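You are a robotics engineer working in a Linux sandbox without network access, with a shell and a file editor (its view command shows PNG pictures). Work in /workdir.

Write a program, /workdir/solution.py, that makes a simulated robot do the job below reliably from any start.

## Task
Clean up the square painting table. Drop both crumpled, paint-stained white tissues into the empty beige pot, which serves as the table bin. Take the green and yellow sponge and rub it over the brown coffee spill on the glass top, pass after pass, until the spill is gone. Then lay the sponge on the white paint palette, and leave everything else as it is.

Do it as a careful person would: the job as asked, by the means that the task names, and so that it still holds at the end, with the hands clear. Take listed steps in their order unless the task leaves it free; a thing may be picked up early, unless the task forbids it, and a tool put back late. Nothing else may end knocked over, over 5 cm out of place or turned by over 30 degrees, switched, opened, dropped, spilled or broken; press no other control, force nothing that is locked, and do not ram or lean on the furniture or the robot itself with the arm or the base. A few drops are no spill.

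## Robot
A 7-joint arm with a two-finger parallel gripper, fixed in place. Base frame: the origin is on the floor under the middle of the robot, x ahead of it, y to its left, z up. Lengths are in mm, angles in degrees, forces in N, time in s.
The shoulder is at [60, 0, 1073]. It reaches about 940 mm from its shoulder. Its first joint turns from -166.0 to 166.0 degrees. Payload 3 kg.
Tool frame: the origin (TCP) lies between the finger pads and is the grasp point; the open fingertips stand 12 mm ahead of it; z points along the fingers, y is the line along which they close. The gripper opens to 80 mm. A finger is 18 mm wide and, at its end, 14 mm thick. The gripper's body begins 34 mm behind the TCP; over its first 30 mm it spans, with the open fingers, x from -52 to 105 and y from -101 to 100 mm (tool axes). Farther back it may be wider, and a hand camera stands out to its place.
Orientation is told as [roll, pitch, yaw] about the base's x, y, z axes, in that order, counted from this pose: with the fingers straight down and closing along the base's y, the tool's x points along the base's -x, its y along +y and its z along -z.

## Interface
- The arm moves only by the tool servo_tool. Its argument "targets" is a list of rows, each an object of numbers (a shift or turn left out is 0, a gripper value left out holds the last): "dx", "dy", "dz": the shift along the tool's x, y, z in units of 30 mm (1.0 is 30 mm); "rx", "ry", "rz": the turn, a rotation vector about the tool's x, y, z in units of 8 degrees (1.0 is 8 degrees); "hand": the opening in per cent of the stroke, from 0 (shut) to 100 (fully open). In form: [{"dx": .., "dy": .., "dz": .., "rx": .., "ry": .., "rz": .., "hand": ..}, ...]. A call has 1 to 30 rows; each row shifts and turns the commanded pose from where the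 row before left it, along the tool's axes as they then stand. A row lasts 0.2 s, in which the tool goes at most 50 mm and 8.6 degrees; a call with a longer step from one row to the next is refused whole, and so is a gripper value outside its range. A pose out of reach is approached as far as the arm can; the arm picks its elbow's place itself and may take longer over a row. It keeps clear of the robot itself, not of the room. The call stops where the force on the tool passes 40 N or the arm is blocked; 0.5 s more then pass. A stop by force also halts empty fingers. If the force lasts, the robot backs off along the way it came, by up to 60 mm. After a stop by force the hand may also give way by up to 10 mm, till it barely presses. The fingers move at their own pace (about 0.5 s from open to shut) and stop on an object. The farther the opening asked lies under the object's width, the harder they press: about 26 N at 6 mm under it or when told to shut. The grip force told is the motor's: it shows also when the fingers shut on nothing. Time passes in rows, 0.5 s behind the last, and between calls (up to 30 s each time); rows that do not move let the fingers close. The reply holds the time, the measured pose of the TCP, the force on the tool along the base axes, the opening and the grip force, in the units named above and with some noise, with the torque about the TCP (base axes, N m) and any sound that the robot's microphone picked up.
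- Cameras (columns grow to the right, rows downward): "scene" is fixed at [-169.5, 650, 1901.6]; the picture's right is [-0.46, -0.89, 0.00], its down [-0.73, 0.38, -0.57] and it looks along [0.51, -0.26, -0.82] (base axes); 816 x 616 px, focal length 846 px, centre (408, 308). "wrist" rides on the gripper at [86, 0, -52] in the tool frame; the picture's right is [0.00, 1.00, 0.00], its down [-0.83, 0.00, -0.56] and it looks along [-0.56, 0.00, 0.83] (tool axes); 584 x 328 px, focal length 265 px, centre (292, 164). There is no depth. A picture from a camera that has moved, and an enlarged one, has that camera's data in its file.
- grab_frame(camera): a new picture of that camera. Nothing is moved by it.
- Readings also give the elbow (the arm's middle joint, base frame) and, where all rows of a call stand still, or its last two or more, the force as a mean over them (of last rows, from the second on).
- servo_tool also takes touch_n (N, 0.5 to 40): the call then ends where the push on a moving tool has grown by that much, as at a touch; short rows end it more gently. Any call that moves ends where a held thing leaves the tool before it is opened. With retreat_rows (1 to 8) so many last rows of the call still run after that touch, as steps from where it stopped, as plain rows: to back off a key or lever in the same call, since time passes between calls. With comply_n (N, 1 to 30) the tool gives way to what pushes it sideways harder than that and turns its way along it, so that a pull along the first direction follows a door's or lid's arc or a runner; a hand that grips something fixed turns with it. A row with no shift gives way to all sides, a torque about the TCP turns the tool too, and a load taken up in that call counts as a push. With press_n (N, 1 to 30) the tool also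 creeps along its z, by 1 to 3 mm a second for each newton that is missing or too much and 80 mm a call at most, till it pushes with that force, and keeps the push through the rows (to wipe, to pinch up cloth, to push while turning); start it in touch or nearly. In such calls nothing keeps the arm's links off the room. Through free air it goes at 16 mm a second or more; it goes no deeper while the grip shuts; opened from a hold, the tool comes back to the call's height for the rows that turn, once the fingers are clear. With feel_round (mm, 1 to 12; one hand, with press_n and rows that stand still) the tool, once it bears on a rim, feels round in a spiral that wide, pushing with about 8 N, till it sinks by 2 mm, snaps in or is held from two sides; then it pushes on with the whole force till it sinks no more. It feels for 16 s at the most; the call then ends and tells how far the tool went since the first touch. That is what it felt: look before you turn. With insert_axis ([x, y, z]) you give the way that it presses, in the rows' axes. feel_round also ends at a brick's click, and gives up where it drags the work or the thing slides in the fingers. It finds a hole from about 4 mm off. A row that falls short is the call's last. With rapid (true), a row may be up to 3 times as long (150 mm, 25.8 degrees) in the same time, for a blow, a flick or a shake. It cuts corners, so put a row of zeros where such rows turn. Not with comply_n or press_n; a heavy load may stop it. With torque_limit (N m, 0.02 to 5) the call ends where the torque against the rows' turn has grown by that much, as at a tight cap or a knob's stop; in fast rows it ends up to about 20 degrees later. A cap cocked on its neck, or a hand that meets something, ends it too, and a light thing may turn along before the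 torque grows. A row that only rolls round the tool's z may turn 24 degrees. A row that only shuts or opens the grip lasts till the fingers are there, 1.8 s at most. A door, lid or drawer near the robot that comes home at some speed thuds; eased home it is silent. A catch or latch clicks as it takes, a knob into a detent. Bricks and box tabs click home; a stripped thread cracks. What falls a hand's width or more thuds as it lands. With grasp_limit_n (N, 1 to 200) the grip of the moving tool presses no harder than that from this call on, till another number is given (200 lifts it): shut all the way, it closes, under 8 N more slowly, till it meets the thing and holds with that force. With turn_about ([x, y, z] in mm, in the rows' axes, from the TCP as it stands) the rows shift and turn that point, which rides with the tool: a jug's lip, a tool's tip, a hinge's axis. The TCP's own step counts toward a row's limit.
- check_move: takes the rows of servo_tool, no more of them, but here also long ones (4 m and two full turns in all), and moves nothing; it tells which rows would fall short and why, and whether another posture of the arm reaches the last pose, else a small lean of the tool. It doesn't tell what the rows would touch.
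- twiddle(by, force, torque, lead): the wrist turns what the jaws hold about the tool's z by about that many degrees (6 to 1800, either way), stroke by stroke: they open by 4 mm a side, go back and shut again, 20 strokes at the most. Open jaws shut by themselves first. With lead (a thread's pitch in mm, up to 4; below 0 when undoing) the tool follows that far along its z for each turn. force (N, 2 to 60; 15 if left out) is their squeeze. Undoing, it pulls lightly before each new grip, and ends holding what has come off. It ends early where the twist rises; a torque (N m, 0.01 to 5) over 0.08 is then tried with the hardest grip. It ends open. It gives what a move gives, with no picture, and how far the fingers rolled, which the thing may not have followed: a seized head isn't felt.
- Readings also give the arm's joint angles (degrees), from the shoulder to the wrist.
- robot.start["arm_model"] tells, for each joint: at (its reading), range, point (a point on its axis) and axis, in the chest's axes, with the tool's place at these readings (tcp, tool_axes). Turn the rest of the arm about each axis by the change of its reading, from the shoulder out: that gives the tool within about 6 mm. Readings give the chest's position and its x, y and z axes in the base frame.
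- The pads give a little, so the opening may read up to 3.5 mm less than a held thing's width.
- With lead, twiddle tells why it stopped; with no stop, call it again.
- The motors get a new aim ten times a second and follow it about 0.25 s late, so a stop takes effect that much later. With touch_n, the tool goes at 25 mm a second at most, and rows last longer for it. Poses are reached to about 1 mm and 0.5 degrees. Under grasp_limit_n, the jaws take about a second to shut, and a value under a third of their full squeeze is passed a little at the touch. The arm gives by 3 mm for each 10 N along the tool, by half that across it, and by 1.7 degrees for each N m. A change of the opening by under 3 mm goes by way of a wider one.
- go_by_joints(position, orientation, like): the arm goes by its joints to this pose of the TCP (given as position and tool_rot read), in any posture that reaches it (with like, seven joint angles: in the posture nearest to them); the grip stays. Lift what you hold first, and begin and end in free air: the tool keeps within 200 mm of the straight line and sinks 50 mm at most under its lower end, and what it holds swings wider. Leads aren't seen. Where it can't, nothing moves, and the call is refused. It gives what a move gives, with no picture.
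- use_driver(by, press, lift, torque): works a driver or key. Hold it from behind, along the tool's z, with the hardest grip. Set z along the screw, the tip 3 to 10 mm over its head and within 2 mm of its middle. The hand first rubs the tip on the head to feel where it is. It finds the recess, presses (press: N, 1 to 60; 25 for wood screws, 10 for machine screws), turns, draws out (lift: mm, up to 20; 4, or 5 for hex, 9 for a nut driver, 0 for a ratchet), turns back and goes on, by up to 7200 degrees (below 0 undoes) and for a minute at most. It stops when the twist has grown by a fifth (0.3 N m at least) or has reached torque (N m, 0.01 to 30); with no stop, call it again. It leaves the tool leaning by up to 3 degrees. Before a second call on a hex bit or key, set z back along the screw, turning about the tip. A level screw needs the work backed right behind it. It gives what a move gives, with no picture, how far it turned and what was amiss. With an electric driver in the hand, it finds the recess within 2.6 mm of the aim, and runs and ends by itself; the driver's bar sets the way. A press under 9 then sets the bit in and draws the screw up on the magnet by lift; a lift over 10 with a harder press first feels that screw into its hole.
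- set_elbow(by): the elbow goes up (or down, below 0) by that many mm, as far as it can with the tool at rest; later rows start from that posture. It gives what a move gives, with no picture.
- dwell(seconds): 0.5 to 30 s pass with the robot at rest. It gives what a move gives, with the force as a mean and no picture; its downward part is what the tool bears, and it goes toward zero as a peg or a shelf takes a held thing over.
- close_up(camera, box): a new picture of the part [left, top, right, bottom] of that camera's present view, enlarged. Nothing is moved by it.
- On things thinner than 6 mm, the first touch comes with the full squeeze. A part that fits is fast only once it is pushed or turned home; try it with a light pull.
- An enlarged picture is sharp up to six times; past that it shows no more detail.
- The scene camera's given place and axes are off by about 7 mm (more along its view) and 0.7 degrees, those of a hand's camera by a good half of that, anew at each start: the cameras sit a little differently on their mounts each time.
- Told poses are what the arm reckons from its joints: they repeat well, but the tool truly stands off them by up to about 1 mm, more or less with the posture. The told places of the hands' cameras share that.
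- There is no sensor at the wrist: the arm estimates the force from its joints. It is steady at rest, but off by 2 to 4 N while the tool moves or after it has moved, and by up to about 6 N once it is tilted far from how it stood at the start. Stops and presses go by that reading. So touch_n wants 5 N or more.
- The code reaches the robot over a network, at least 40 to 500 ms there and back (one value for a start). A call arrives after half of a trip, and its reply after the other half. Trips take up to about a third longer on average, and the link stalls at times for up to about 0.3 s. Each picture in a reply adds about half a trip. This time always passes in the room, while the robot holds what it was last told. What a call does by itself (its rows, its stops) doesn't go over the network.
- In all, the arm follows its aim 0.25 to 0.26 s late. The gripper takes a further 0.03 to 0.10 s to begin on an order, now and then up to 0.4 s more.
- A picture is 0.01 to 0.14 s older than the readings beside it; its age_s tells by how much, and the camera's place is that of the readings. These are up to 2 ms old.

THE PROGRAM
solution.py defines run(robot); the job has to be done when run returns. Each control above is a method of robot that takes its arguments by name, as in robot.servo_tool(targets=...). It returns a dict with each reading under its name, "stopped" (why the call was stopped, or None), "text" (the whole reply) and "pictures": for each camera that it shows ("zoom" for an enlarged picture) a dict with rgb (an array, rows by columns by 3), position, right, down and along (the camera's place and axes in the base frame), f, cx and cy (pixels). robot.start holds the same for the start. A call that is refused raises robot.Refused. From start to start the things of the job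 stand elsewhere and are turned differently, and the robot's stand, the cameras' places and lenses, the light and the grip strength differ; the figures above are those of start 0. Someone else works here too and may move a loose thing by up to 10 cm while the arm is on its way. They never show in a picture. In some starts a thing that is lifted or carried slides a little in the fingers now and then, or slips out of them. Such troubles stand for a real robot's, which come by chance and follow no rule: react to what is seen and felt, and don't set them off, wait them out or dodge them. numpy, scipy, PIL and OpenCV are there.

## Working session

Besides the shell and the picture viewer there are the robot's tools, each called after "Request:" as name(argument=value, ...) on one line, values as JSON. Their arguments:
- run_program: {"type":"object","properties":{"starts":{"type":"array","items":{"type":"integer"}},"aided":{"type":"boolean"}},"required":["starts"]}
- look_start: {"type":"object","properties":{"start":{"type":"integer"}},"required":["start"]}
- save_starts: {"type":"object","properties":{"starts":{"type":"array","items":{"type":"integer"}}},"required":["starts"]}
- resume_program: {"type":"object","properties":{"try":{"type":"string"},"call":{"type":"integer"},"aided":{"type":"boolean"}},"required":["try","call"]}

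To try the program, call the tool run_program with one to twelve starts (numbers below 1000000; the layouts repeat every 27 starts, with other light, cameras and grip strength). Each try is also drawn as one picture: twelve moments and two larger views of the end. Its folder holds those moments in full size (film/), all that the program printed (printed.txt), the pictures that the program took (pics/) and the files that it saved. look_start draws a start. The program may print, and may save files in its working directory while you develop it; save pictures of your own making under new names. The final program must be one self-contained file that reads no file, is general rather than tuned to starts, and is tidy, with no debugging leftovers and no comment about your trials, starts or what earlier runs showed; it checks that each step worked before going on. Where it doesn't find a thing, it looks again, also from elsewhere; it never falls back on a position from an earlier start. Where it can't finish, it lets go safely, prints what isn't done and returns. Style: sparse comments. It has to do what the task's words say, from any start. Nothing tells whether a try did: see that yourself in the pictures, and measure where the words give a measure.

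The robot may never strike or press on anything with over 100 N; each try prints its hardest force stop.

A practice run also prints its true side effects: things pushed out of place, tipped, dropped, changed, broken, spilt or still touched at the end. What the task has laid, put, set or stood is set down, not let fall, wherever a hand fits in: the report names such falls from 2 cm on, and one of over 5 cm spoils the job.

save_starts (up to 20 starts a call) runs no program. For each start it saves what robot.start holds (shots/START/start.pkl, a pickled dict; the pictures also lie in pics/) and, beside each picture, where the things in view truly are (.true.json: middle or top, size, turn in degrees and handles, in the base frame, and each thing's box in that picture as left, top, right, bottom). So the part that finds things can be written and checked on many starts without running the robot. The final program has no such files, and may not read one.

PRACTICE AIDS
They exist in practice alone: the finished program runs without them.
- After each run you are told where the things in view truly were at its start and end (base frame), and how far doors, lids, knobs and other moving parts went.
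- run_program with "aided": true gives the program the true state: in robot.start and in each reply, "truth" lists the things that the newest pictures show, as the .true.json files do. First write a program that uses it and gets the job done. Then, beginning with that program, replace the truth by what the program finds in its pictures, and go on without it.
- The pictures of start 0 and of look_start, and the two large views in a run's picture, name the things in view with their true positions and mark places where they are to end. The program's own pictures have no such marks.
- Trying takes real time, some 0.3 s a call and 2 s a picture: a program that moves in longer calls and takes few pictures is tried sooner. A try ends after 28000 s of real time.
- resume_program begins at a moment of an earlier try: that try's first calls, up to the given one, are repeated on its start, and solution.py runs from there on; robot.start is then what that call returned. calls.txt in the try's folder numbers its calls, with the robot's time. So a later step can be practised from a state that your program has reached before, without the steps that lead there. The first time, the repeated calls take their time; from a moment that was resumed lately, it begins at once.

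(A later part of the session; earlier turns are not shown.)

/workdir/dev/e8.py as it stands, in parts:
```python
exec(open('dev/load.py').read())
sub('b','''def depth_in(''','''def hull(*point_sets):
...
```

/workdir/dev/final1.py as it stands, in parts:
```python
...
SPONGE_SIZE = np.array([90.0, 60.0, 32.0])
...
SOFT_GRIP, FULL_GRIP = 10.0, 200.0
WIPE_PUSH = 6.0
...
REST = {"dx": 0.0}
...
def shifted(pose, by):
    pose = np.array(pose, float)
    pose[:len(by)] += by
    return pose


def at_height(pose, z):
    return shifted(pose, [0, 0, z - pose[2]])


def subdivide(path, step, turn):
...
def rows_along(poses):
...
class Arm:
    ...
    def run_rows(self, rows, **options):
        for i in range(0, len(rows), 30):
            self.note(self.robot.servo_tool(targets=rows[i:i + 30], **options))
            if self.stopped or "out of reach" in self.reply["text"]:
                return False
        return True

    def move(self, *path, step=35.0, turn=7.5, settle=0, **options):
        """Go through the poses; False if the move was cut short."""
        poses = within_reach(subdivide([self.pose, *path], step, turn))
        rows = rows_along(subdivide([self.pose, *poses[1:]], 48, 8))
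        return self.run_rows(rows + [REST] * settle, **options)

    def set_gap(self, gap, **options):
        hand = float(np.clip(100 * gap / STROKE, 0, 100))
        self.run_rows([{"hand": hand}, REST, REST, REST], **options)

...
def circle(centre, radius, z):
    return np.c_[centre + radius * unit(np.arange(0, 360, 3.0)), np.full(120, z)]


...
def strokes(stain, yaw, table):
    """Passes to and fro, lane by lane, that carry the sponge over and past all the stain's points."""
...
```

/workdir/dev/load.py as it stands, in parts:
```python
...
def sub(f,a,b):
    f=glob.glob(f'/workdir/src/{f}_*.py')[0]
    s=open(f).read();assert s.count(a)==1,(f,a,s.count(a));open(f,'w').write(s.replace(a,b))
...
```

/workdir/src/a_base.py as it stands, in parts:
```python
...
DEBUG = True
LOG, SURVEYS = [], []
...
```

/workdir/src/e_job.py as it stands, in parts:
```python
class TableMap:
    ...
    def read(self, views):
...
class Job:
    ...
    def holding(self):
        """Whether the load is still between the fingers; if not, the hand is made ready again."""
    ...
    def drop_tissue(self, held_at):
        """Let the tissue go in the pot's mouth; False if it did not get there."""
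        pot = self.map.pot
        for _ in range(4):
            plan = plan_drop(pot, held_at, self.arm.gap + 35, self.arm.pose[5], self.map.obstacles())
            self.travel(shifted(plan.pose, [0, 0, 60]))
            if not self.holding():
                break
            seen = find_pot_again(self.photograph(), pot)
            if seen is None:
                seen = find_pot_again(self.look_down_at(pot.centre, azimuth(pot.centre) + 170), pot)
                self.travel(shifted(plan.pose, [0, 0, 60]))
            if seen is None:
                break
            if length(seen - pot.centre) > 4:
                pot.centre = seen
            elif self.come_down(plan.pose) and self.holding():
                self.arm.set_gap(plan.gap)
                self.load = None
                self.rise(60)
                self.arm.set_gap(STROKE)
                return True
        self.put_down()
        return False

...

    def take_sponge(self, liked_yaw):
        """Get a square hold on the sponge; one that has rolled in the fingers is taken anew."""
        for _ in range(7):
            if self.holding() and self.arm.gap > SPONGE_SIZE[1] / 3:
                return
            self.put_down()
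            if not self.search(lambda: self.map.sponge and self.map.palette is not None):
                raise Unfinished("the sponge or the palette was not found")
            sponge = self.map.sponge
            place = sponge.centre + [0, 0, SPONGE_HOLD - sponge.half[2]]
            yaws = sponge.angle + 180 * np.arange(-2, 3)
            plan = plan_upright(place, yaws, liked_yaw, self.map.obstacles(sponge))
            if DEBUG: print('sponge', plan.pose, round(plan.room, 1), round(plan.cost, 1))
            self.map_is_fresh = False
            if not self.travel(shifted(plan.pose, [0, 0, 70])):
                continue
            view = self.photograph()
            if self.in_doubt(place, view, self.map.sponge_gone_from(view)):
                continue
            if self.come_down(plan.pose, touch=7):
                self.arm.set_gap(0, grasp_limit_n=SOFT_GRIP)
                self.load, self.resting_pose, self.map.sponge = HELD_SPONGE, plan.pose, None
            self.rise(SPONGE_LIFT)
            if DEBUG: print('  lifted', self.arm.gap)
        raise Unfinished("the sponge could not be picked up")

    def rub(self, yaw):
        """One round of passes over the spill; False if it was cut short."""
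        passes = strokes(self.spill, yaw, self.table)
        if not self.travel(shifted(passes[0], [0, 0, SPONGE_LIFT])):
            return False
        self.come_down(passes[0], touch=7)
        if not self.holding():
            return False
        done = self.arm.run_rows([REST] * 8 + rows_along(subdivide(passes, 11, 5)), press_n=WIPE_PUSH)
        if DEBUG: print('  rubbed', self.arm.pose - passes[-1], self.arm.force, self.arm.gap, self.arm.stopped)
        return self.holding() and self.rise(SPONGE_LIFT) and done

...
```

View /workdir/runs/022_start128/film.png

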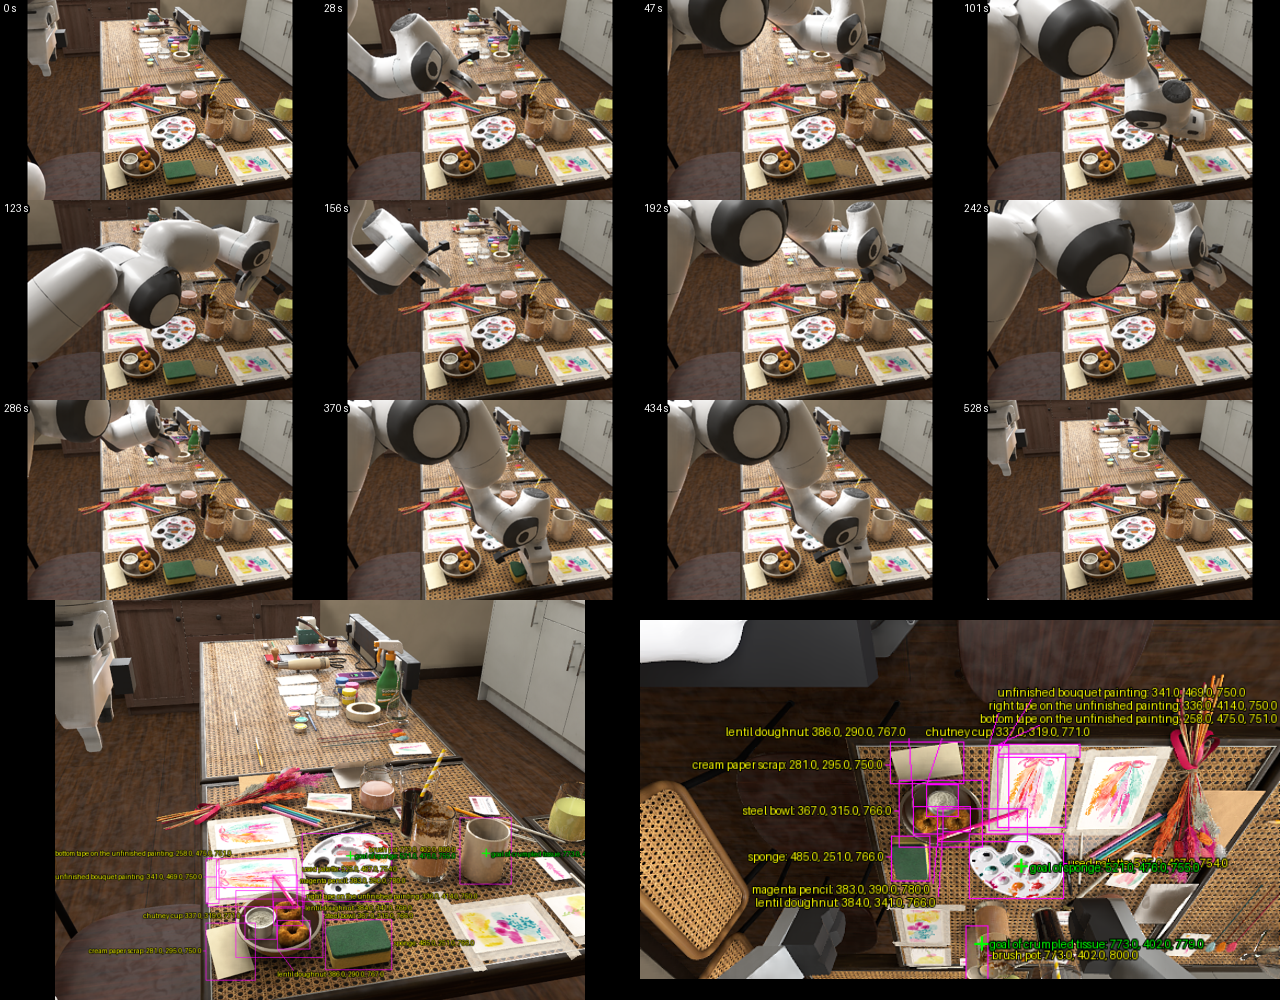

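```bash
cd /workdir && cat dev/wrap.py && grep -n "DEBUG" src/*.py | cut -c1-200
```

```text
import pickle, builtins
_dbg=open('dbg.txt','w')
def print(*a):
    builtins.print(len(LOG),*a,file=_dbg,flush=True)
    if str(a[0])[:1].isupper(): builtins.print(*a)
_run=run
def run(robot):
    try: _run(robot)
    finally: pickle.dump((LOG,SURVEYS),open('log.pkl','wb'))
src/a_base.py:37:DEBUG = True
src/a_base.py:149:        if DEBUG: self.force = np.array(reply["contact_force"], float)
src/a_base.py:157:                if DEBUG: print(' touch' if 'as much as' in str(self.stopped) else f'Stop {self.stopped}', self.pose, self.gap)
src/c_find.py:17:        if DEBUG and seen.mean() > 0.7: print('  ring', self.centre.round(), round(self.ring_sign * view.sample(ridges(view), ring)[seen].mean(), 2))
src/c_find.py:124:    if DEBUG: print('  pot again', round(scores.max(), 2), grid.place(np.unravel_index(scores.argmax(), scores.shape)[::-1]) - pot.centre)
src/c_find.py:202:        if DEBUG and -cost > 0.38 and open_ground > 0.22 and 13 < top - ground < 29 and min(fit[3:]) > 9: print('   cand', (place + fit[:2]).round(1), fit[2:].round(1), '%.2f top %d 
src/d_plan.py:228:        if DEBUG: print('  parking', place - pot.centre, round(pinch.cost, 1), round(grip.cost, 1))
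src/e_job.py:49:        if DEBUG: self.heights, self.picture = heights, picture
src/e_job.py:70:        if DEBUG: print('  palette', expected.sum(), round(view.flatten(paleness(view.rgb), self.grid, z)[expected].mean(), 2))
src/e_job.py:76:        if DEBUG: print('  sponge shown', round(green[expected].mean(), 2))
src/e_job.py:97:        if DEBUG and (not arrived or np.abs(self.arm.pose - goal).max() > 3): print('TRAVEL', goal.round(), (self.arm.pose - goal).round(1), np.round(self.arm.joints), self.arm.stopped
src/e_job.py:98:        if DEBUG and self.load is not None and length(path[0][:2] - goal[:2]) > 50: print('  carried at', round(path[0][2] - self.table))
src/e_job.py:109:        if DEBUG: print('  down', (self.arm.pose - goal).round(1), self.arm.force, np.round(self.arm.joints), self.arm.stopped)
src/e_job.py:123:            if DEBUG: print('LOST', self.arm.pose, self.arm.gap, stop)
src/e_job.py:184:        if DEBUG: print('survey', round(self.arm.reply['clock']), [(*v.centre.round(), round(v.radius)) for v in self.map.vessels], self.map.sponge and (self.map.sponge.centre, round(
src/e_job.py:207:        if DEBUG: print('DOUBT', place)
src/e_job.py:217:        if DEBUG: print('pot', place - pot.centre, plan)
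src/e_job.py:230:            if DEBUG: print('  rim', self.arm.gap)
src/e_job.py:233:                if DEBUG: print('  rim', self.arm.gap, self.arm.force); self.photograph()
src/e_job.py:258:        if DEBUG: print('easier', easier)
src/e_job.py:274:        if DEBUG: print('  tissue shown', round(tissue.shown(view, paleness(view.rgb), 0.7), 2))
src/e_job.py:284:        if DEBUG: print('  lifted', self.arm.gap)
src/e_job.py:321:        if DEBUG: print('pinch', plan.pose, round(plan.room, 1), round(plan.cost, 1), held_at)
src/e_job.py:332:            if DEBUG: print('  pot change', round((np.abs(change - np.median(change)) > 0.15).mean(), 2))
src/e_job.py:367:            if DEBUG: print('sponge', plan.pose, round(plan.room, 1), round(plan.cost, 1))
src/e_job.py:378:            if DEBUG: print('  lifted', self.arm.gap)
src/e_job.py:390:        if DEBUG: print('  rubbed', self.arm.pose - passes[-1], self.arm.force, self.arm.gap, self.arm.stopped)
src/e_job.py:422:        if DEBUG: print('wipe', self.spill.mean(0), area(self.spill), round(yaw))
src/e_job.py:431:            if DEBUG: print('TRACES', len(traces), traces.mean(0))
src/e_job.py:447:            if DEBUG: print('lay', plan.pose, round(plan.room, 1), round(plan.cost, 1))
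```

```bash
cd /workdir && cat > dev/wrap.py <<'EOF'
import pickle, builtins
_dbg=open('dbg.txt','w')
def print(*a):
    builtins.print(len(LOG),*a,file=_dbg,flush=True)
    if str(a[0])[:1].isupper() and not str(a[0]).startswith('Stop'): builtins.print(*a)
_run=run
def run(robot):
    _servo=robot.servo_tool
    class R:
        def __getattr__(s,k): return getattr(robot,k)
        def servo_tool(s,**k):
            r=_servo(**k)
            if 'press_n' in k: print('   press',r['clock'],r['position'],r['tool_rot'],r['contact_force'],r['finger_gap'],np.round(r['joint angles']),r['stopped'], repr(r['text'][:700]) if r['stopped'] else '')
            return r
    try: _run(R())
    finally: pickle.dump((LOG,SURVEYS),open('log.pkl','wb'))
EOF
cat src/*.py dev/wrap.py > solution.py; grep -h "rubbed" runs/019_*/dbg.txt runs/015_*/dbg.txt
```

```text
66   rubbed [ 0.8  2.1 -3.2  0.   0.1 -0. ] [1.  2.3 5.7] 35.0 None
66   rubbed [ 0.9  1.6 -4.2  0.1  0.3 -0.3] [1.1 1.6 5.6] 41.0 None
66   rubbed [ 1.3  1.2 -3.3  0.5  0.2 -0.2] [1.1 3.  6.6] 36.0 None
66   rubbed [ 1.5  1.9 -4.2 -0.1  0.2  0. ] [0.2 4.  5.5] 41.4 None
66   rubbed [-0.4  1.2 -2.   0.2 -0.   0.1] [-0.6  2.3  5.9] 35.5 None
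66   rubbed [ 0.8  1.  -4.1  0.   0.2  0.1] [-0.4  3.2  6.5] 35.9 None
66   rubbed [ 0.   2.  -3.1  0.   0.4  0.1] [ 0.8 -0.4  6.7] 36.0 None
66   rubbed [-0.4  2.  -5.6  0.3  0.4  0.2] [0.6 3.3 5.3] 42.2 None
66   rubbed [ 0.2  1.2 -4.3  0.1  0.6  0.1] [-0.3  3.   4.3] 42.1 None
66   rubbed [ 1.7 -0.9 -6.5  0.3 -0.3 -0.2] [ 3.2 -2.   5. ] 37.4 None
73   rubbed [ 2.1 -1.1 -9.4 -0.1  0.  -0.3] [ 4.  -2.7  5.2] 37.5 None
100   rubbed [ 1.5 -1.2 -4.9  0.6 -0.2 -0.2] [ 3.6 -1.9  7.3] 36.3 None
66   rubbed [ 0.8  0.9 -1.8  0.4 -0.1  0.4] [1.7 3.5 4.9] 36.0 None
66   rubbed [ 0.2  2.  -3.2  0.   0.4  0.4] [0.3 2.7 5.6] 35.6 None
66   rubbed [ 1.4  0.3 -2.4  0.4 -0.3 -0.1] [3.  3.3 6.7] 26.0 None
66   rubbed [-0.1  1.5 -1.2  0.4  0.1  0.1] [-0.4  2.3  6.1] 25.6 None
66   rubbed [ 1.9  0.6 -1.8  0.   0.   0.1] [1.6 2.2 5.4] 25.7 None
106   rubbed [ 0.2  2.4 -3.2  0.   0.3  0.1] [0.2 2.8 6.5] 26.1 None
106   rubbed [ 0.4 -0.3 -2.6 -0.1  0.2 -0.2] [ 1.7 -3.2  6.1] 25.7 None
66   rubbed [ 2.1 -0.6 -3.   0.4  0.1 -0.2] [ 1.2 -2.4  5.9] 26.4 None
```

Request:
run_program(starts=[128])

```text
start 128: the program ran to its end; ended at 486 s after 258 calls; force stops 0; side effects: none; picture: runs/023_start128/film.png
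truly, at the start (base frame, mm): crumpled tissue middle [623.0, 403.0, 762.0]; brush pot middle [773.0, 402.0, 800.0], turned -63.0 degrees; crumpled tissue middle [633.0, 361.0, 763.0]; sponge middle [485.0, 250.0, 766.0]; used palette middle [525.0, 467.0, 754.0], turned -90.0 degrees; cream paper scrap middle [281.0, 295.0, 750.0], turned -81.0 degrees; chutney cup middle [337.0, 319.0, 771.0], turned -90.0 degrees; bottom tape on the unfinished painting middle [258.0, 475.0, 751.0], turned -90.0 degrees; magenta pencil middle [383.0, 390.0, 780.0], turned 97.0 degrees; right tape on the unfinished painting middle [336.0, 414.0, 750.0], turned 0.0 degrees; steel bowl middle [367.0, 315.0, 766.0], turned -90.0 degrees; lentil doughnut middle [384.0, 341.0, 766.0]; lentil doughnut middle [386.0, 290.0, 767.0]; unfinished bouquet painting middle [341.0, 469.0, 750.0], turned -90.0 degrees
truly, at the end (base frame, mm): brush pot middle [773.0, 402.0, 800.0], turned -63.0 degrees; sponge middle [526.0, 476.0, 775.0]; used palette middle [525.0, 467.0, 754.0], turned -90.0 degrees; cream paper scrap middle [281.0, 295.0, 750.0], turned -81.0 degrees; chutney cup middle [337.0, 319.0, 771.0], turned -90.0 degrees; bottom tape on the unfinished painting middle [258.0, 475.0, 751.0], turned -90.0 degrees; magenta pencil middle [383.0, 390.0, 780.0], turned 97.0 degrees; right tape on the unfinished painting middle [336.0, 414.0, 750.0], turned 0.0 degrees; steel bowl middle [367.0, 315.0, 766.0], turned -90.0 degrees; lentil doughnut middle [384.0, 341.0, 766.0]; lentil doughnut middle [386.0, 290.0, 767.0]; unfinished bouquet painting middle [341.0, 469.0, 750.0], turned -90.0 degrees
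```

```bash
cd /workdir && grep -A14 "wipe" runs/023_start128/dbg.txt | cut -c1-220; cat > solution.py <<'EOF'
def run(robot):
    print(robot.start["text"])
    robot.grab_frame(camera="wrist")
    robot.close_up(camera="scene", box=[420,440,660,616])
EOF
```

```text
65 wipe [581.8 267.7] 6364.125 -1
65 sponge [484.9 250.9 775.7   0.    0.    0. ] 32.6 0.0
66   sponge shown 1.0
66   down [ 0.  -0.7  0.3  0.1 -0.1 -0. ] [-1.2  2.  -2.2] [ 43.  26. -11. 137.  14.  18.  20.] None
66   lifted 40.8
66   carried at 56
66   down [-0.2 -0.1  1.  -0.1 -0.2  0.3] [0.7 0.5 0.8] [ 37.  33. -11. 122.  13.  26.  16.] None
66    press 348.2 [583.0, 268.0, 770.2] [0.0, 0.0, -0.3] [1.7, 3.0, 4.0] 41.2 [ 38.  36. -10. 117.  12.  28.  19.] None 
66    press 354.8 [583.4, 244.3, 769.7] [-0.3, -0.1, -0.5] [0.5, -2.0, 6.0] 41.2 [ 35.  35.  -9. 119.  11.  26.  18.] None 
66    press 361.3 [573.7, 295.4, 768.2] [-0.4, 0.0, -0.6] [-0.2, -3.5, 7.3] 41.2 [ 39.  37.  -8. 116.  10.  28.  24.] None 
66    press 367.9 [593.6, 258.0, 767.9] [0.1, -0.1, -0.3] [-0.4, 3.5, 5.5] 41.2 [ 34.  37.  -7. 116.  10.  28.  20.] None 
66    press 374.5 [572.4, 255.1, 767.3] [-0.4, 0.0, -0.5] [1.0, -0.8, 4.2] 41.2 [ 34.  35.  -7. 120.   8.  26.  21.] None 
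66    press 377.0 [572.0, 236.7, 766.8] [0.0, 0.0, -0.3] [-0.1, 3.6, 5.2] 41.2 [ 32.  34.  -6. 122.   9.  24.  19.] None 
66   rubbed [ 0.6  0.4 -8.9  0.   0.   0.5] [-0.1  3.6  5.2] 41.2 None
66   carried at 56
```

Request:
resume_program(try="022_start128", call=187)

```text
start 128: the program ran to its end; ended at 361 s after 2 calls; force stops 1, the hardest at 40 N; side effects: sponge is still touched; picture: runs/024_start128/film.png
truly, at the start (base frame, mm): crumpled tissue middle [623.0, 403.0, 762.0]; brush pot middle [773.0, 402.0, 800.0], turned -63.0 degrees; crumpled tissue middle [633.0, 361.0, 763.0]; sponge middle [485.0, 250.0, 766.0]; used palette middle [525.0, 467.0, 754.0], turned -90.0 degrees; cream paper scrap middle [281.0, 295.0, 750.0], turned -81.0 degrees; chutney cup middle [337.0, 319.0, 771.0], turned -90.0 degrees; bottom tape on the unfinished painting middle [258.0, 475.0, 751.0], turned -90.0 degrees; magenta pencil middle [383.0, 390.0, 780.0], turned 97.0 degrees; right tape on the unfinished painting middle [336.0, 414.0, 750.0], turned 0.0 degrees; steel bowl middle [367.0, 315.0, 766.0], turned -90.0 degrees; lentil doughnut middle [384.0, 341.0, 766.0]; lentil doughnut middle [386.0, 290.0, 767.0]; unfinished bouquet painting middle [341.0, 469.0, 750.0], turned -90.0 degrees
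truly, at the end (base frame, mm): brush pot middle [773.0, 402.0, 800.0], turned -63.0 degrees; sponge middle [583.0, 276.0, 766.0]; used palette middle [525.0, 467.0, 754.0], turned -90.0 degrees; bottom tape on the garden painting middle [665.0, 267.0, 751.0], turned -92.0 degrees; garden painting middle [747.0, 257.0, 750.0], turned -90.0 degrees; ribbed glass middle [670.0, 422.0, 821.0], turned -90.0 degrees; left tape on the garden painting middle [753.0, 312.0, 750.0], turned 0.0 degrees; right tape on the garden painting middle [746.0, 202.0, 750.0], turned -1.0 degrees; lentil doughnut middle [386.0, 290.0, 767.0]; lentil doughnut middle [384.0, 341.0, 766.0]; steel bowl middle [367.0, 315.0, 766.0], turned -90.0 degrees; magenta pencil middle [383.0, 390.0, 780.0], turned 97.0 degrees; top tape on the garden painting middle [828.0, 240.0, 751.0], turned -91.0 degrees; chutney cup middle [337.0, 319.0, 771.0], turned -90.0 degrees; top tape on the unfinished painting middle [423.0, 471.0, 751.0], turned -90.0 degrees; right tape on the unfinished painting middle [336.0, 414.0, 750.0], turned 0.0 degrees
clock: 361.1
position: [583.6, 276.1, 764.3]
tool_rot: [-0.1, -0.2, -1.1]
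contact_force: [-0.4, -0.2, 1.2]
wrist_torque: [-0.18, -0.02, -0.23]
finger_gap: 41.2
finger_force: 7.2
joint angles: [28.2, 37.0, -0.3, 116.1, 0.1, 26.9, 28.9]
elbow: [286.1, 119.9, 1276.0]
joints allow a turn about the tool's z of: [130.0, -280.0]
chest position: [-0.3, 0.1, 1072.8]
chest axes: [[1.0, 0.0, 0.0001], [0.0, 1.0, 0.0001], [-0.0001, -0.0001, 1.0]]
stops so far: 1, the hardest at 40 N
stopped in row 21: the force on the tool passed its limit at 40 N (the readings are from after the stop); the commanded pose is now the measured one
```

```bash
cd /workdir && ls runs/024_start128/pics; python3 -c "
import cv2,glob,numpy as np
f=sorted(glob.glob('runs/024_start128/pics/*.png'));print(f)
ims=[cv2.imread(x) for x in f[-2:]]
ims=[cv2.resize(i,(800,int(800*i.shape[0]/i.shape[1]))) for i in ims]
cv2.imwrite('dev/a.png',np.vstack(ims))"
```

```text
220_wrist.json
220_wrist.png
221_zoom.json
221_zoom.png
['runs/024_start128/pics/220_wrist.png', 'runs/024_start128/pics/221_zoom.png']
```

View /workdir/dev/a.png

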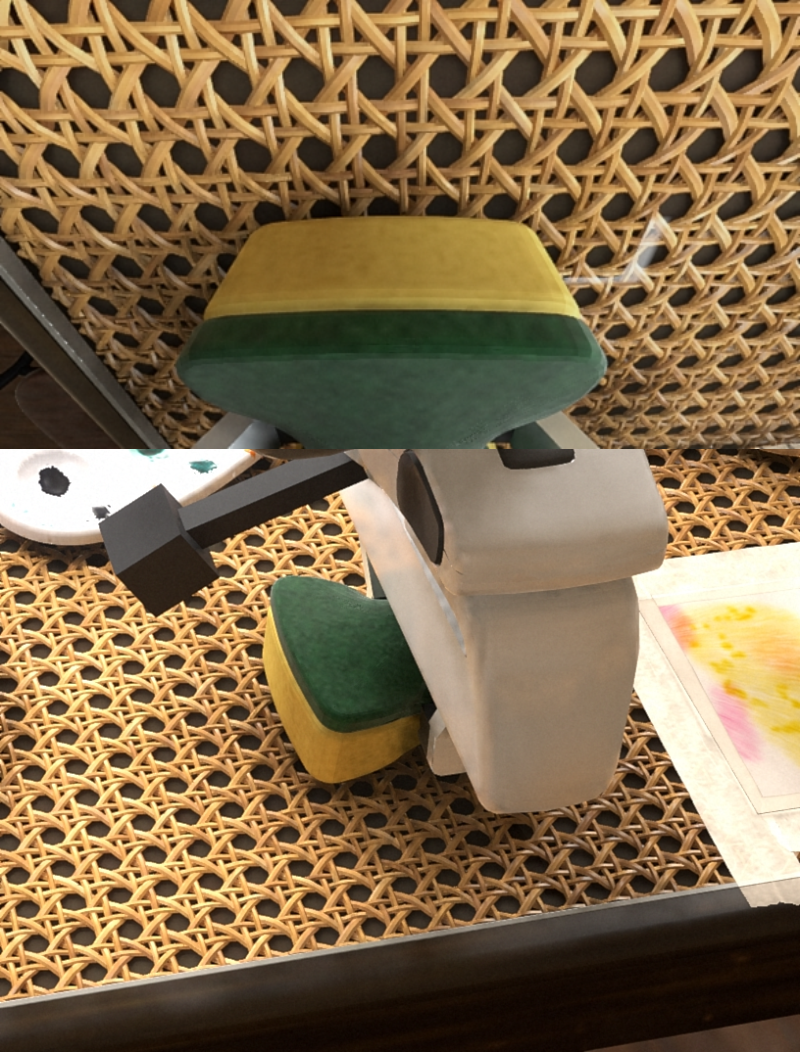

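```bash
cd /workdir && for r in runs/015_start68 runs/016_* runs/017_* runs/018_* runs/019_start87; do echo $r; grep -n "_GRIP" $r/solution.py | cut -c1-120; done 2>/dev/null | head -60; cat dev/trouble.py | head -70; grep -h "lifted\|rubbed\|LOST" runs/016_*/dbg.txt runs/017_*/dbg.txt | cut -c1-150
```

```text
runs/015_start68
30:TISSUE_GRIP, SPONGE_GRIP, POT_GRIP = 10.0, 17.0, 200.0
1178:            self.arm.set_gap(0, grasp_limit_n=POT_GRIP)
1229:            self.arm.set_gap(0, grasp_limit_n=TISSUE_GRIP)
1320:                self.arm.set_gap(0, grasp_limit_n=SPONGE_GRIP)
runs/016_start55
30:TISSUE_GRIP, SPONGE_GRIP, POT_GRIP = 10.0, 17.0, 200.0
1180:            self.arm.set_gap(0, grasp_limit_n=POT_GRIP)
1231:            self.arm.set_gap(0, grasp_limit_n=TISSUE_GRIP)
1322:                self.arm.set_gap(0, grasp_limit_n=SPONGE_GRIP)
runs/016_start57
30:TISSUE_GRIP, SPONGE_GRIP, POT_GRIP = 10.0, 17.0, 200.0
1180:            self.arm.set_gap(0, grasp_limit_n=POT_GRIP)
1231:            self.arm.set_gap(0, grasp_limit_n=TISSUE_GRIP)
1322:                self.arm.set_gap(0, grasp_limit_n=SPONGE_GRIP)
runs/016_start62
30:TISSUE_GRIP, SPONGE_GRIP, POT_GRIP = 10.0, 17.0, 200.0
1180:            self.arm.set_gap(0, grasp_limit_n=POT_GRIP)
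1231:            self.arm.set_gap(0, grasp_limit_n=TISSUE_GRIP)
1322:                self.arm.set_gap(0, grasp_limit_n=SPONGE_GRIP)
runs/016_start72
30:TISSUE_GRIP, SPONGE_GRIP, POT_GRIP = 10.0, 17.0, 200.0
1180:            self.arm.set_gap(0, grasp_limit_n=POT_GRIP)
1231:            self.arm.set_gap(0, grasp_limit_n=TISSUE_GRIP)
1322:                self.arm.set_gap(0, grasp_limit_n=SPONGE_GRIP)
runs/017_start46
30:TISSUE_GRIP, SPONGE_GRIP, POT_GRIP = 10.0, 17.0, 200.0
1180:            self.arm.set_gap(0, grasp_limit_n=POT_GRIP)
1231:            self.arm.set_gap(0, grasp_limit_n=TISSUE_GRIP)
1322:                self.arm.set_gap(0, grasp_limit_n=SPONGE_GRIP)
runs/018_start55
30:SOFT_GRIP, FULL_GRIP = 10.0, 200.0
1185:            self.arm.set_gap(0, grasp_limit_n=FULL_GRIP)
1236:            self.arm.set_gap(0, grasp_limit_n=SOFT_GRIP)
1330:                self.arm.set_gap(0, grasp_limit_n=SOFT_GRIP)
runs/018_start59
30:SOFT_GRIP, FULL_GRIP = 10.0, 200.0
1185:            self.arm.set_gap(0, grasp_limit_n=FULL_GRIP)
1236:            self.arm.set_gap(0, grasp_limit_n=SOFT_GRIP)
1330:                self.arm.set_gap(0, grasp_limit_n=SOFT_GRIP)
runs/018_start62
30:SOFT_GRIP, FULL_GRIP = 10.0, 200.0
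1185:            self.arm.set_gap(0, grasp_limit_n=FULL_GRIP)
1236:            self.arm.set_gap(0, grasp_limit_n=SOFT_GRIP)
1330:                self.arm.set_gap(0, grasp_limit_n=SOFT_GRIP)
runs/018_start74
30:SOFT_GRIP, FULL_GRIP = 10.0, 200.0
1185:            self.arm.set_gap(0, grasp_limit_n=FULL_GRIP)
1236:            self.arm.set_gap(0, grasp_limit_n=SOFT_GRIP)
1330:                self.arm.set_gap(0, grasp_limit_n=SOFT_GRIP)
runs/019_start87
30:SOFT_GRIP, FULL_GRIP = 10.0, 200.0
1185:            self.arm.set_gap(0, grasp_limit_n=FULL_GRIP)
1236:            self.arm.set_gap(0, grasp_limit_n=SOFT_GRIP)
1330:                self.arm.set_gap(0, grasp_limit_n=SOFT_GRIP)
_rng=None;_left={}
def _once(k):
    if _left.get(k,0)>0:
        _left[k]-=1
        if _left[k]==0: print('INJECT',k);return True
    return False
def _shift(lo,hi): return _rng.uniform(lo,hi)*unit(_rng.uniform(0,360))
_travel=Job.travel
def travel(self,goal):
    if self.load is not None and length(goal[:2]-self.arm.pose[:2])>60 and _once('tslip' if self.load is HELD_TISSUE else 'sslip'):
        path=route(self.arm.pose,goal,self.arm.gap,self.map.obstacles(margin=MARGIN),self.load)
        P=subdivide([self.arm.pose,*path],20,7);n=int(_rng.uniform(0.05,0.8)*len(P))+2
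        self.arm.move(*P[1:n]);self.arm.set_gap(self.arm.gap+42);self.arm.set_gap(0);self.arm.run_rows([REST]*8)
        return False
    return _travel(self,goal)
Job.travel=travel
_drop=Job.drop_tissue
def drop(self,h):
    if _once('pot'): self.map.pot.centre=self.map.pot.centre+_rng.uniform(40,80)*unit(azimuth(self.map.pot.centre)+_rng.choice([-90,-120,-60]))
    return _drop(self,h)
Job.drop_tissue=drop
_take=Job.take_sponge
def take(self,y):
    if _once('sponge'): self.map.sponge.centre[:2]+=_rng.uniform(20,60)*unit(azimuth(self.map.sponge.centre))
    return _take(self,y)
Job.take_sponge=take
_lay=Job.lay_sponge
def lay(self):
    if _once('palette'): self.map.palette=self.map.palette+0.4*(self.spill.mean(0)-self.map.palette.mean(0))
    return _lay(self)
Job.lay_sponge=lay
_bin=Job.bin_easiest
def bin_(self,ts):
    if _once('tissue'):
        t=min(ts,key=lambda t:length(t.centre[:2]-self.spill.mean(0)));t.centre[:2]+=_rng.uniform(.3,.7)*(self.spill.mean(0)-t.centre[:2])
    return _bin(self,ts)
Job.bin_easiest=bin_
_run0=run
def run(robot):
    global _rng
    _rng=np.random.default_rng(int(np.asarray(robot.start['pictures']['scene']['rgb']).sum())%10000)
    _left.update(tissue=1,pot=1,tslip=int(_rng.integers(1,4)),sponge=1,sslip=int(_rng.integers(1,4)),palette=1)
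    _run0(robot)
43   lifted 6.9
43 LOST [666.6 313.9 928.6   0.1  14.5  91.8] 0.0 None
64   lifted 7.1
104   lifted 25.1
104   rubbed [ 1.1  1.5 -0.9  0.  -0.1 -0.1] [1.6 2.8 4.6] 25.5 None
111 LOST [501.5 391.9 837.3   0.   -0.4 -28.3] 0.0 None
130   lifted 22.3
43   lifted 7.4
66   lifted 5.5
66 LOST [738.3 354.4 931.8   6.3   5.8 -35.3] 0.0 None
87   lifted 7.1
127   lifted 25.3
127   rubbed [ 0.7  2.4 -2.5  0.2  0.2  0.1] [-2.3  2.9  5.8] 25.5 None
127 LOST [664.3 222.5 807.6   0.1   0.2  -0.8] 0.0 None
146   lifted 26.0
146   rubbed [ 0.5  1.5 -3.5 -0.2  0.1 -0.2] [-0.1  3.9  5.8] 25.8 None
173   lifted 25.5
43   lifted 8.0
43 LOST [559.  317.5 910.3  13.7  25.7  61.8] 0.0 None
64   lifted 8.3
104   lifted 25.9
104 LOST [469.8 223.3 808.    0.2   0.  186.2] 0.0 None
123   lifted 25.9
123   rubbed [ 1.6 -0.1 -0.7  0.1 -0.  -0.1] [ 2.8 -2.7  6.2] 25.6 None
150   lifted 25.9
43   lifted 6.7
67   lifted 5.0
107   lifted 25.5
107 LOST [474.6 385.  807.2  -0.4  -0.   93.7] 0.3 None
126   lifted 25.2
126   rubbed [ 0.7  1.9 -3.   0.3  0.4  0.1] [0.1 4.8 5.8] 25.5 None
153   lifted 25.2grep: runs/017_*/dbg.txt: No such file or directory
```

```bash
cd /workdir && diff runs/016_start55/solution.py runs/017_start46/solution.py | grep '^>' | head -50; cat runs/017_start46/printed.txt | cut -c1-200 | head -40; grep -h "rubbed" runs/0{0,1}*/dbg.txt | awk '{print}' | cut -c1-90 | head -40
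```

```text
>     global SPONGE_HOLD
>     a=Arm(robot)
>     def show(tag):
>         r=robot.grab_frame(camera='wrist');t=[t for t in r['truth'] if t['name']=='sponge'][0]
>         print(tag,a.pose[2].round(1),a.gap,((np.array([t['centre'],*t['corners']])-a.pose[:3])@axes(a.pose)).round().astype(int).tolist())
>     home=a.pose
>     for hold,grip in ((22,10),(22,8),(30,10),(33,8)):
>         SPONGE_HOLD=hold;p=at_height(home,751+hold)
>         a.move(p,step=5,settle=2)
>         a.set_gap(0,grasp_limit_n=grip);a.move(shifted(p,[0,0,32]),step=10,settle=3);show(f'{hold} {grip} lifted')
>         P=strokes(circle(np.array([317.7,-531.5]),48,0)[:,:2],-10,751)
>         a.move(shifted(P[0],[0,0,32]),step=20,settle=2);a.move(P[0],step=5,touch_n=7)
>         a.run_rows([REST]*8+rows_along(subdivide(P,11,5)),press_n=6);z=a.pose[2]
>         a.move(shifted(a.pose,[0,0,32]),step=10);show(f'rubbed {z}')
>         a.move(shifted(p,[0,0,30]),step=20,settle=2);a.move(p,step=5,touch_n=7);a.set_gap(80)
22 10 lifted 804.6 35.6 [[0, 0, 10], [-42, -32, 22], [-43, 31, 22], [42, 32, 23], [42, -31, 23]]
rubbed 770.9 800.7 35.6 [[-1, 1, 10], [-42, -31, 22], [-43, 32, 22], [41, 32, 22], [41, -31, 22]]
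22 8 lifted 804.4 43.2 [[-1, 0, 8], [-44, -30, -5], [-43, 30, 21], [43, 31, 21], [44, -31, 20]]
rubbed 766.7 796.6 43.6 [[0, 0, 7], [-44, -30, -6], [-44, 31, -5], [43, 31, -7], [43, -31, 19]]
30 10 lifted 812.0 28.0 [[0, 1, 20], [-41, -32, 31], [-41, 33, 31], [41, 33, 31], [42, -32, 31]]
rubbed 781.0 810.3 28.0 [[0, 0, 19], [-41, -32, 30], [-42, 33, 31], [41, 33, 31], [41, -32, 32]]
33 8 lifted 815.4 35.2 [[-1, 1, 19], [-43, -32, 33], [-43, 33, 32], [42, 33, 31], [42, -32, 32]]
rubbed 779.8 809.5 33.2 [[-1, 0, 20], [-43, -32, 32], [-43, 33, 31], [41, 32, 32], [41, -32, 33]]
66   rubbed [ 1.5 -0.1 -2.3  0.2 -0.2 -0.1] [ 2.5 -1.7  7.1] 25.4 None
71   rubbed [ 1.9  0.5 -2.3  0.5 -0.1 -0.2] [ 0.6 -1.4  3.9] 25.3 None
95   rubbed [ 2.2 -0.4 -2.2  0.1 -0.5 -0.3] [ 1.2 -3.6  5.5] 25.4 None
106   rubbed [ 2.2 -0.4 -1.7  0.5 -0.1  0.3] [ 2.6 -2.8  7.5] 25.8 None
111   rubbed [ 0.7 -0.8 -1.4  0.6 -0.3  0.4] [ 1.6 -1.5  6.3] 25.8 None
135   rubbed [ 0.6 -0.8 -1.9  0.1 -0.  -0.2] [ 1.9 -1.6  5.5] 26.5 None
140   rubbed [ 1.6 -0.5 -2.6  0.1 -0.4 -0.1] [ 0.8 -2.   6.1] 26.5 None
66   rubbed [-0.9 -0.8 -2.  -0.  -0.2  0.1] [-2.3  0.2  6.2] 26.4 None
66   rubbed [ 0.1 -0.6  0.6  0.5  0.   0.1] [ 0.3 -2.4  5.8] 25.4 None
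71   rubbed [ 0.9 -0.9  0.3  0.2 -0.3 -0. ] [-0.5 -3.1  5.3] 25.4 None
95   rubbed [ 1.  -2.2 -1.   0.1 -0.4  0.1] [-2.5 -2.4  4.5] 25.7 None
66   rubbed [ 1.9 -1.2 -2.1  0.2 -0.  -0.2] [-0.2 -1.5  6.4] 25.7 None
71   rubbed [ 1.3 -0.4 -1.8 -0.1 -0.5 -0. ] [-0.5 -2.4  5.8] 25.7 None
96   rubbed [ 0.8 -0.2 -1.1  0.4 -0.2 -0. ] [ 0.9 -1.4  5.4] 25.7 None
102   rubbed [ 1.6 -1.2 -1.   0.3 -0.1  0.1] [ 0.7 -1.3  5. ] 25.7 None
66   rubbed [ 1.4  0.3 -2.4  0.4 -0.3 -0.1] [3.  3.3 6.7] 26.0 None
66   rubbed [-0.1  1.5 -1.2  0.4  0.1  0.1] [-0.4  2.3  6.1] 25.6 None
66   rubbed [ 1.9  0.6 -1.8  0.   0.   0.1] [1.6 2.2 5.4] 25.7 None
106   rubbed [ 0.2  2.4 -3.2  0.   0.3  0.1] [0.2 2.8 6.5] 26.1 None
106   rubbed [ 0.4 -0.3 -2.6 -0.1  0.2 -0.2] [ 1.7 -3.2  6.1] 25.7 None
66   rubbed [ 2.1 -0.6 -3.   0.4  0.1 -0.2] [ 1.2 -2.4  5.9] 26.4 None
104   rubbed [ 1.1  1.5 -0.9  0.  -0.1 -0.1] [1.6 2.8 4.6] 25.5 None
127   rubbed [ 0.7  2.4 -2.5  0.2  0.2  0.1] [-2.3  2.9  5.8] 25.5 None
146   rubbed [ 0.5  1.5 -3.5 -0.2  0.1 -0.2] [-0.1  3.9  5.8] 25.8 None
123   rubbed [ 1.6 -0.1 -0.7  0.1 -0.  -0.1] [ 2.8 -2.7  6.2] 25.6 None
126   rubbed [ 0.7  1.9 -3.   0.3  0.4  0.1] [0.1 4.8 5.8] 25.5 None
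127   rubbed [ 0.8  2.3 -5.   0.4  0.4  0.2] [0.6 2.6 5.9] 42.8 None
106   rubbed [ 2.3 -0.5 -4.3  0.4  0.   0.2] [ 1.6 -3.   8.2] 35.9 None
125   rubbed [ 0.8  1.1 -4.8 -0.3  0.4 -0.1] [-0.3  2.5  5.7] 43.5 None
144   rubbed [ 0.1  0.7 -5.1  0.1  0.2 -0.1] [1.  2.2 5.4] 43.5 None
146   rubbed [ 0.5  2.  -6.5  0.2  0.6  0.1] [0.4 2.6 6.4] 43.6 None
66   rubbed [ 0.8  2.1 -3.2  0.   0.1 -0. ] [1.  2.3 5.7] 35.0 None
66   rubbed [ 0.9  1.6 -4.2  0.1  0.3 -0.3] [1.1 1.6 5.6] 41.0 None
66   rubbed [ 1.3  1.2 -3.3  0.5  0.2 -0.2] [1.1 3.  6.6] 36.0 None
66   rubbed [ 1.5  1.9 -4.2 -0.1  0.2  0. ] [0.2 4.  5.5] 41.4 None
66   rubbed [-0.4  1.2 -2.   0.2 -0.   0.1] [-0.6  2.3  5.9] 35.5 None
66   rubbed [ 0.8  1.  -4.1  0.   0.2  0.1] [-0.4  3.2  6.5] 35.9 None
66   rubbed [ 0.   2.  -3.1  0.   0.4  0.1] [ 0.8 -0.4  6.7] 36.0 None
66   rubbed [-0.4  2.  -5.6  0.3  0.4  0.2] [0.6 3.3 5.3] 42.2 None
66   rubbed [ 0.2  1.2 -4.3  0.1  0.6  0.1] [-0.3  3.   4.3] 42.1 Nonegrep: runs/00*/dbg.txt: No such file or directory
```

```bash
cd /workdir && cat dev/final1.py > solution.py && cat >> solution.py <<'EOF'

def run(robot):
    a=Arm(robot)
    p=a.pose.copy();print(p.round(1),a.gap)
    for grips in ((10,12),(12,),(10,11,12,13,14),(13,)):
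        for g in grips:
            a.set_gap(0,grasp_limit_n=g);print('limit',g,a.gap,a.reply['finger_force'],a.reply['clock'])
        a.move(shifted(p,[0,0,32]),step=10,settle=3)
        P=strokes(circle(np.array([581.8,267.7]),45,0)[:,:2],-1,751.7)
        a.move(shifted(P[0],[0,0,32]),step=20,settle=2);a.move(P[0],step=5,touch_n=7)
        rows=[REST]*8+rows_along(subdivide(P,11,5));zs=[]
        for i in range(0,len(rows),30):
            a.run_rows(rows[i:i+30],press_n=6);zs.append(round(float(a.pose[2]),1))
        print('  ',zs,a.gap,a.reply['finger_force'],a.stopped)
        a.move(shifted(a.pose,[0,0,32]),step=10)
        a.move(shifted(p,[0,0,30]),step=20,settle=2);a.move(p,step=5,touch_n=7);a.set_gap(80);a.move(p,settle=2)
EOF
```

```text
(no output)
```

Request:
resume_program(try="022_start128", call=177)

```text
start 128: the program ran to its end; ended at 523 s after 61 calls; force stops 0; side effects: none; picture: runs/025_start128/film.png
truly, at the start (base frame, mm): crumpled tissue middle [623.0, 403.0, 762.0]; brush pot middle [773.0, 402.0, 800.0], turned -63.0 degrees; crumpled tissue middle [633.0, 361.0, 763.0]; sponge middle [485.0, 250.0, 766.0]; used palette middle [525.0, 467.0, 754.0], turned -90.0 degrees; cream paper scrap middle [281.0, 295.0, 750.0], turned -81.0 degrees; chutney cup middle [337.0, 319.0, 771.0], turned -90.0 degrees; bottom tape on the unfinished painting middle [258.0, 475.0, 751.0], turned -90.0 degrees; magenta pencil middle [383.0, 390.0, 780.0], turned 97.0 degrees; right tape on the unfinished painting middle [336.0, 414.0, 750.0], turned 0.0 degrees; steel bowl middle [367.0, 315.0, 766.0], turned -90.0 degrees; lentil doughnut middle [384.0, 341.0, 766.0]; lentil doughnut middle [386.0, 290.0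, 767.0]; unfinished bouquet painting middle [341.0, 469.0, 750.0], turned -90.0 degrees
truly, at the end (base frame, mm): brush pot middle [773.0, 402.0, 800.0], turned -63.0 degrees; sponge middle [487.0, 251.0, 766.0]; used palette middle [525.0, 467.0, 754.0], turned -90.0 degrees; lentil doughnut middle [386.0, 290.0, 767.0]; steel bowl middle [367.0, 315.0, 766.0], turned -90.0 degrees; lentil doughnut middle [384.0, 341.0, 766.0]; chutney cup middle [337.0, 319.0, 771.0], turned -90.0 degrees; magenta pencil middle [383.0, 390.0, 780.0], turned 97.0 degrees; bottom tape on the garden painting middle [665.0, 267.0, 751.0], turned -92.0 degrees; cream paper scrap middle [281.0, 295.0, 750.0], turned -81.0 degrees; right tape on the unfinished painting middle [336.0, 414.0, 750.0], turned 0.0 degrees; ribbed glass middle [670.0, 422.0, 821.0], turned -90.0 degrees; garden painting middle [747.0, 257.0, 750.0], turned -90.0 degrees; unfinished bouquet painting middle [341.0, 469.0, 750.0], turned -90.0 degrees; right tape on the garden painting middle [746.0, 202.0, 750.0], turned -1.0 degrees; left tape on the garden painting middle [753.0, 312.0, 750.0], turned 0.0 degrees
[ 4.857e+02  2.511e+02  7.753e+02  0.000e+00  0.000e+00 -4.000e-01] 80.0
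limit 10 43.6 6.5 323.3
limit 12 38.4 7.7 324.6
   [770.6, 770.9, 770.4, 770.7, 770.8] 32.0 11.5 None
limit 12 37.6 7.9 373.5
   [769.9, 770.7, 770.3, 770.9, 770.4] 32.4 11.4 None
limit 10 43.6 6.4 422.2
limit 11 38.8 7.8 423.6
limit 12 34.8 9.4 424.9
limit 13 32.8 10.0 426.3
limit 14 30.4 10.9 427.7
   [771.2, 771.2, 771.5, 771.6, 771.7] 29.2 12.6 None
limit 13 36.4 8.8 478.8
   [768.1, 768.3, 768.0, 767.2, 767.0] 31.6 11.6 None
```

```bash
cd /workdir && cat > /tmp/e.py <<'EOF'
exec(open('dev/load.py').read())
sub('e','''    def take_sponge(self, liked_yaw):''','''    def squeeze_sponge(self):
        """Tighten the grip step by step; how far the foam gives tells how firmly it is held."""
        for extra in range(9):
            self.arm.set_gap(0, grasp_limit_n=SOFT_GRIP + extra)
            if self.arm.gap < 0.61 * SPONGE_SIZE[1]:
                break
        if DEBUG: print('  squeezed', extra, self.arm.gap, self.arm.reply['finger_force'])

    def take_sponge(self, liked_yaw):''')
sub('e','''                self.arm.set_gap(0, grasp_limit_n=SOFT_GRIP)
                self.load, self.resting_pose, self.map.sponge''','''                self.squeeze_sponge()
                self.load, self.resting_pose, self.map.sponge''')
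sub('e','''    def rub(self, yaw):''','''    def renew_hold(self, middle):
        """Grip anew a sponge that has ridden up, so that the fingertips stay off the glass."""
        if DEBUG: print('RENEW', self.arm.pose, self.arm.gap)
        back = at_height(self.arm.pose, middle[2])
        self.arm.move(at_height(middle, self.arm.pose[2] + 2), step=11, settle=1)
        self.arm.set_gap(SPONGE_SIZE[1] + 6)
        self.arm.move(middle, settle=1)
        self.squeeze_sponge()
        self.arm.move(back, step=11)

    def rub(self, yaw):''')
s=open('src/e_job.py').read()
i=s.index('        if not self.holding():\n            return False\n        done = self.arm.run_rows([REST] * 8');j=s.index("        if DEBUG: print('  rubbed'")
s=s[:i]+'''        rows, done = [REST] * 8 + rows_along(subdivide(passes, 11, 5)), True
        while rows and done and self.holding():
            done, rows = self.arm.run_rows(rows[:30], press_n=WIPE_PUSH), rows[30:]
            if self.holding() and self.arm.pose[2] < passes[0, 2] - 8:
                self.renew_hold((passes.min(0) + passes.max(0)) / 2)
'''+s[j:]
open('src/e_job.py','w').write(s)
EOF
python3 /tmp/e.py && grep -n -A16 "def rub" src/e_job.py && cat src/*.py > solution.py && cat >> solution.py <<'EOF'
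_sq=Job.squeeze_sponge;_n=[0]
def sq(self):
    _n[0]+=1
    if _n[0]<=2: self.arm.set_gap(0,grasp_limit_n=9)
    else: _sq(self)
Job.squeeze_sponge=sq
def _bt(self): self.binned=2
Job.bin_tissues=_bt
EOF
cat dev/wrap.py >> solution.py
```

```text
399:    def rub(self, yaw):
400-        """One round of passes over the spill; False if it was cut short."""
401-        passes = strokes(self.spill, yaw, self.table)
402-        if not self.travel(shifted(passes[0], [0, 0, SPONGE_LIFT])):
403-            return False
404-        self.come_down(passes[0], touch=7)
405-        rows, done = [REST] * 8 + rows_along(subdivide(passes, 11, 5)), True
406-        while rows and done and self.holding():
407-            done, rows = self.arm.run_rows(rows[:30], press_n=WIPE_PUSH), rows[30:]
408-            if self.holding() and self.arm.pose[2] < passes[0, 2] - 8:
409-                self.renew_hold((passes.min(0) + passes.max(0)) / 2)
410-        if DEBUG: print('  rubbed', self.arm.pose - passes[-1], self.arm.force, self.arm.gap, self.arm.stopped)
411-        return self.holding() and self.rise(SPONGE_LIFT) and done
412-
413-    def inspect(self, yaw, bare):
414-        """What is left of the spill; None if the look was cut short."""
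415-        views = []
```

Request:
resume_program(try="022_start128", call=1)

```text
start 128: the program ran to its end; ended at 4 s after 0 calls; force stops 0; side effects: none; picture: runs/026_start128/film.png
truly, at the start (base frame, mm): crumpled tissue middle [623.0, 403.0, 762.0]; brush pot middle [773.0, 402.0, 800.0], turned -63.0 degrees; crumpled tissue middle [633.0, 361.0, 763.0]; sponge middle [485.0, 250.0, 766.0]; used palette middle [525.0, 467.0, 754.0], turned -90.0 degrees; cream paper scrap middle [281.0, 295.0, 750.0], turned -81.0 degrees; chutney cup middle [337.0, 319.0, 771.0], turned -90.0 degrees; bottom tape on the unfinished painting middle [258.0, 475.0, 751.0], turned -90.0 degrees; magenta pencil middle [383.0, 390.0, 780.0], turned 97.0 degrees; right tape on the unfinished painting middle [336.0, 414.0, 750.0], turned 0.0 degrees; steel bowl middle [367.0, 315.0, 766.0], turned -90.0 degrees; lentil doughnut middle [384.0, 341.0, 766.0]; lentil doughnut middle [386.0, 290.0, 767.0]; unfinished bouquet painting middle [341.0, 469.0, 750.0], turned -90.0 degrees
truly, at the end (base frame, mm): crumpled tissue middle [623.0, 403.0, 762.0]; brush pot middle [773.0, 402.0, 800.0], turned -63.0 degrees; crumpled tissue middle [633.0, 361.0, 763.0]; sponge middle [485.0, 250.0, 766.0]; used palette middle [525.0, 467.0, 754.0], turned -90.0 degrees; magenta pencil middle [383.0, 390.0, 780.0], turned 97.0 degrees; lentil doughnut middle [384.0, 341.0, 766.0]; lentil doughnut middle [386.0, 290.0, 767.0]; steel bowl middle [367.0, 315.0, 766.0], turned -90.0 degrees; chutney cup middle [337.0, 319.0, 771.0], turned -90.0 degrees; top tape on the unfinished painting middle [423.0, 471.0, 751.0], turned -90.0 degrees; right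 tape on the unfinished painting middle [336.0, 414.0, 750.0], turned 0.0 degrees; ribbed glass middle [670.0, 422.0, 821.0], turned -90.0 degrees; cream paper scrap middle [281.0, 295.0, 750.0], turned -81.0 degrees; unfinished bouquet painting middle [341.0, 469.0, 750.0], turned -90.0 degrees; bottom tape on the garden painting middle [665.0, 267.0, 751.0], turned -92.0 degrees
Not done: finding the table, binning the tissues, finding the spill, wiping up the spill, laying the sponge on the palette, making sure that the glass is clean ('scene').
```

```bash
cd /workdir && ls runs | tail -5 && tail -32 solution.py
```

```text
022_start132
023_start128
024_start128
025_start128
026_start128
            steps[0][1]()
            steps.pop(0)
    except Exception as reason:
        print(f"Not done: {', '.join(name for name, _ in steps)} ({reason}).")
    try:
        job.withdraw()
    except Exception as reason:
        print(f"Not done: leaving everything in its place ({reason}).")
_sq=Job.squeeze_sponge;_n=[0]
def sq(self):
    _n[0]+=1
    if _n[0]<=2: self.arm.set_gap(0,grasp_limit_n=9)
    else: _sq(self)
Job.squeeze_sponge=sq
def _bt(self): self.binned=2
Job.bin_tissues=_bt
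import pickle, builtins
_dbg=open('dbg.txt','w')
def print(*a):
    builtins.print(len(LOG),*a,file=_dbg,flush=True)
    if str(a[0])[:1].isupper() and not str(a[0]).startswith('Stop'): builtins.print(*a)
_run=run
def run(robot):
    _servo=robot.servo_tool
    class R:
        def __getattr__(s,k): return getattr(robot,k)
        def servo_tool(s,**k):
            r=_servo(**k)
            if 'press_n' in k: print('   press',r['clock'],r['position'],r['tool_rot'],r['contact_force'],r['finger_gap'],np.round(r['joint angles']),r['stopped'], repr(r['text'][:700]) if r['stopped'] else '')
            return r
    try: _run(R())
    finally: pickle.dump((LOG,SURVEYS),open('log.pkl','wb'))
```

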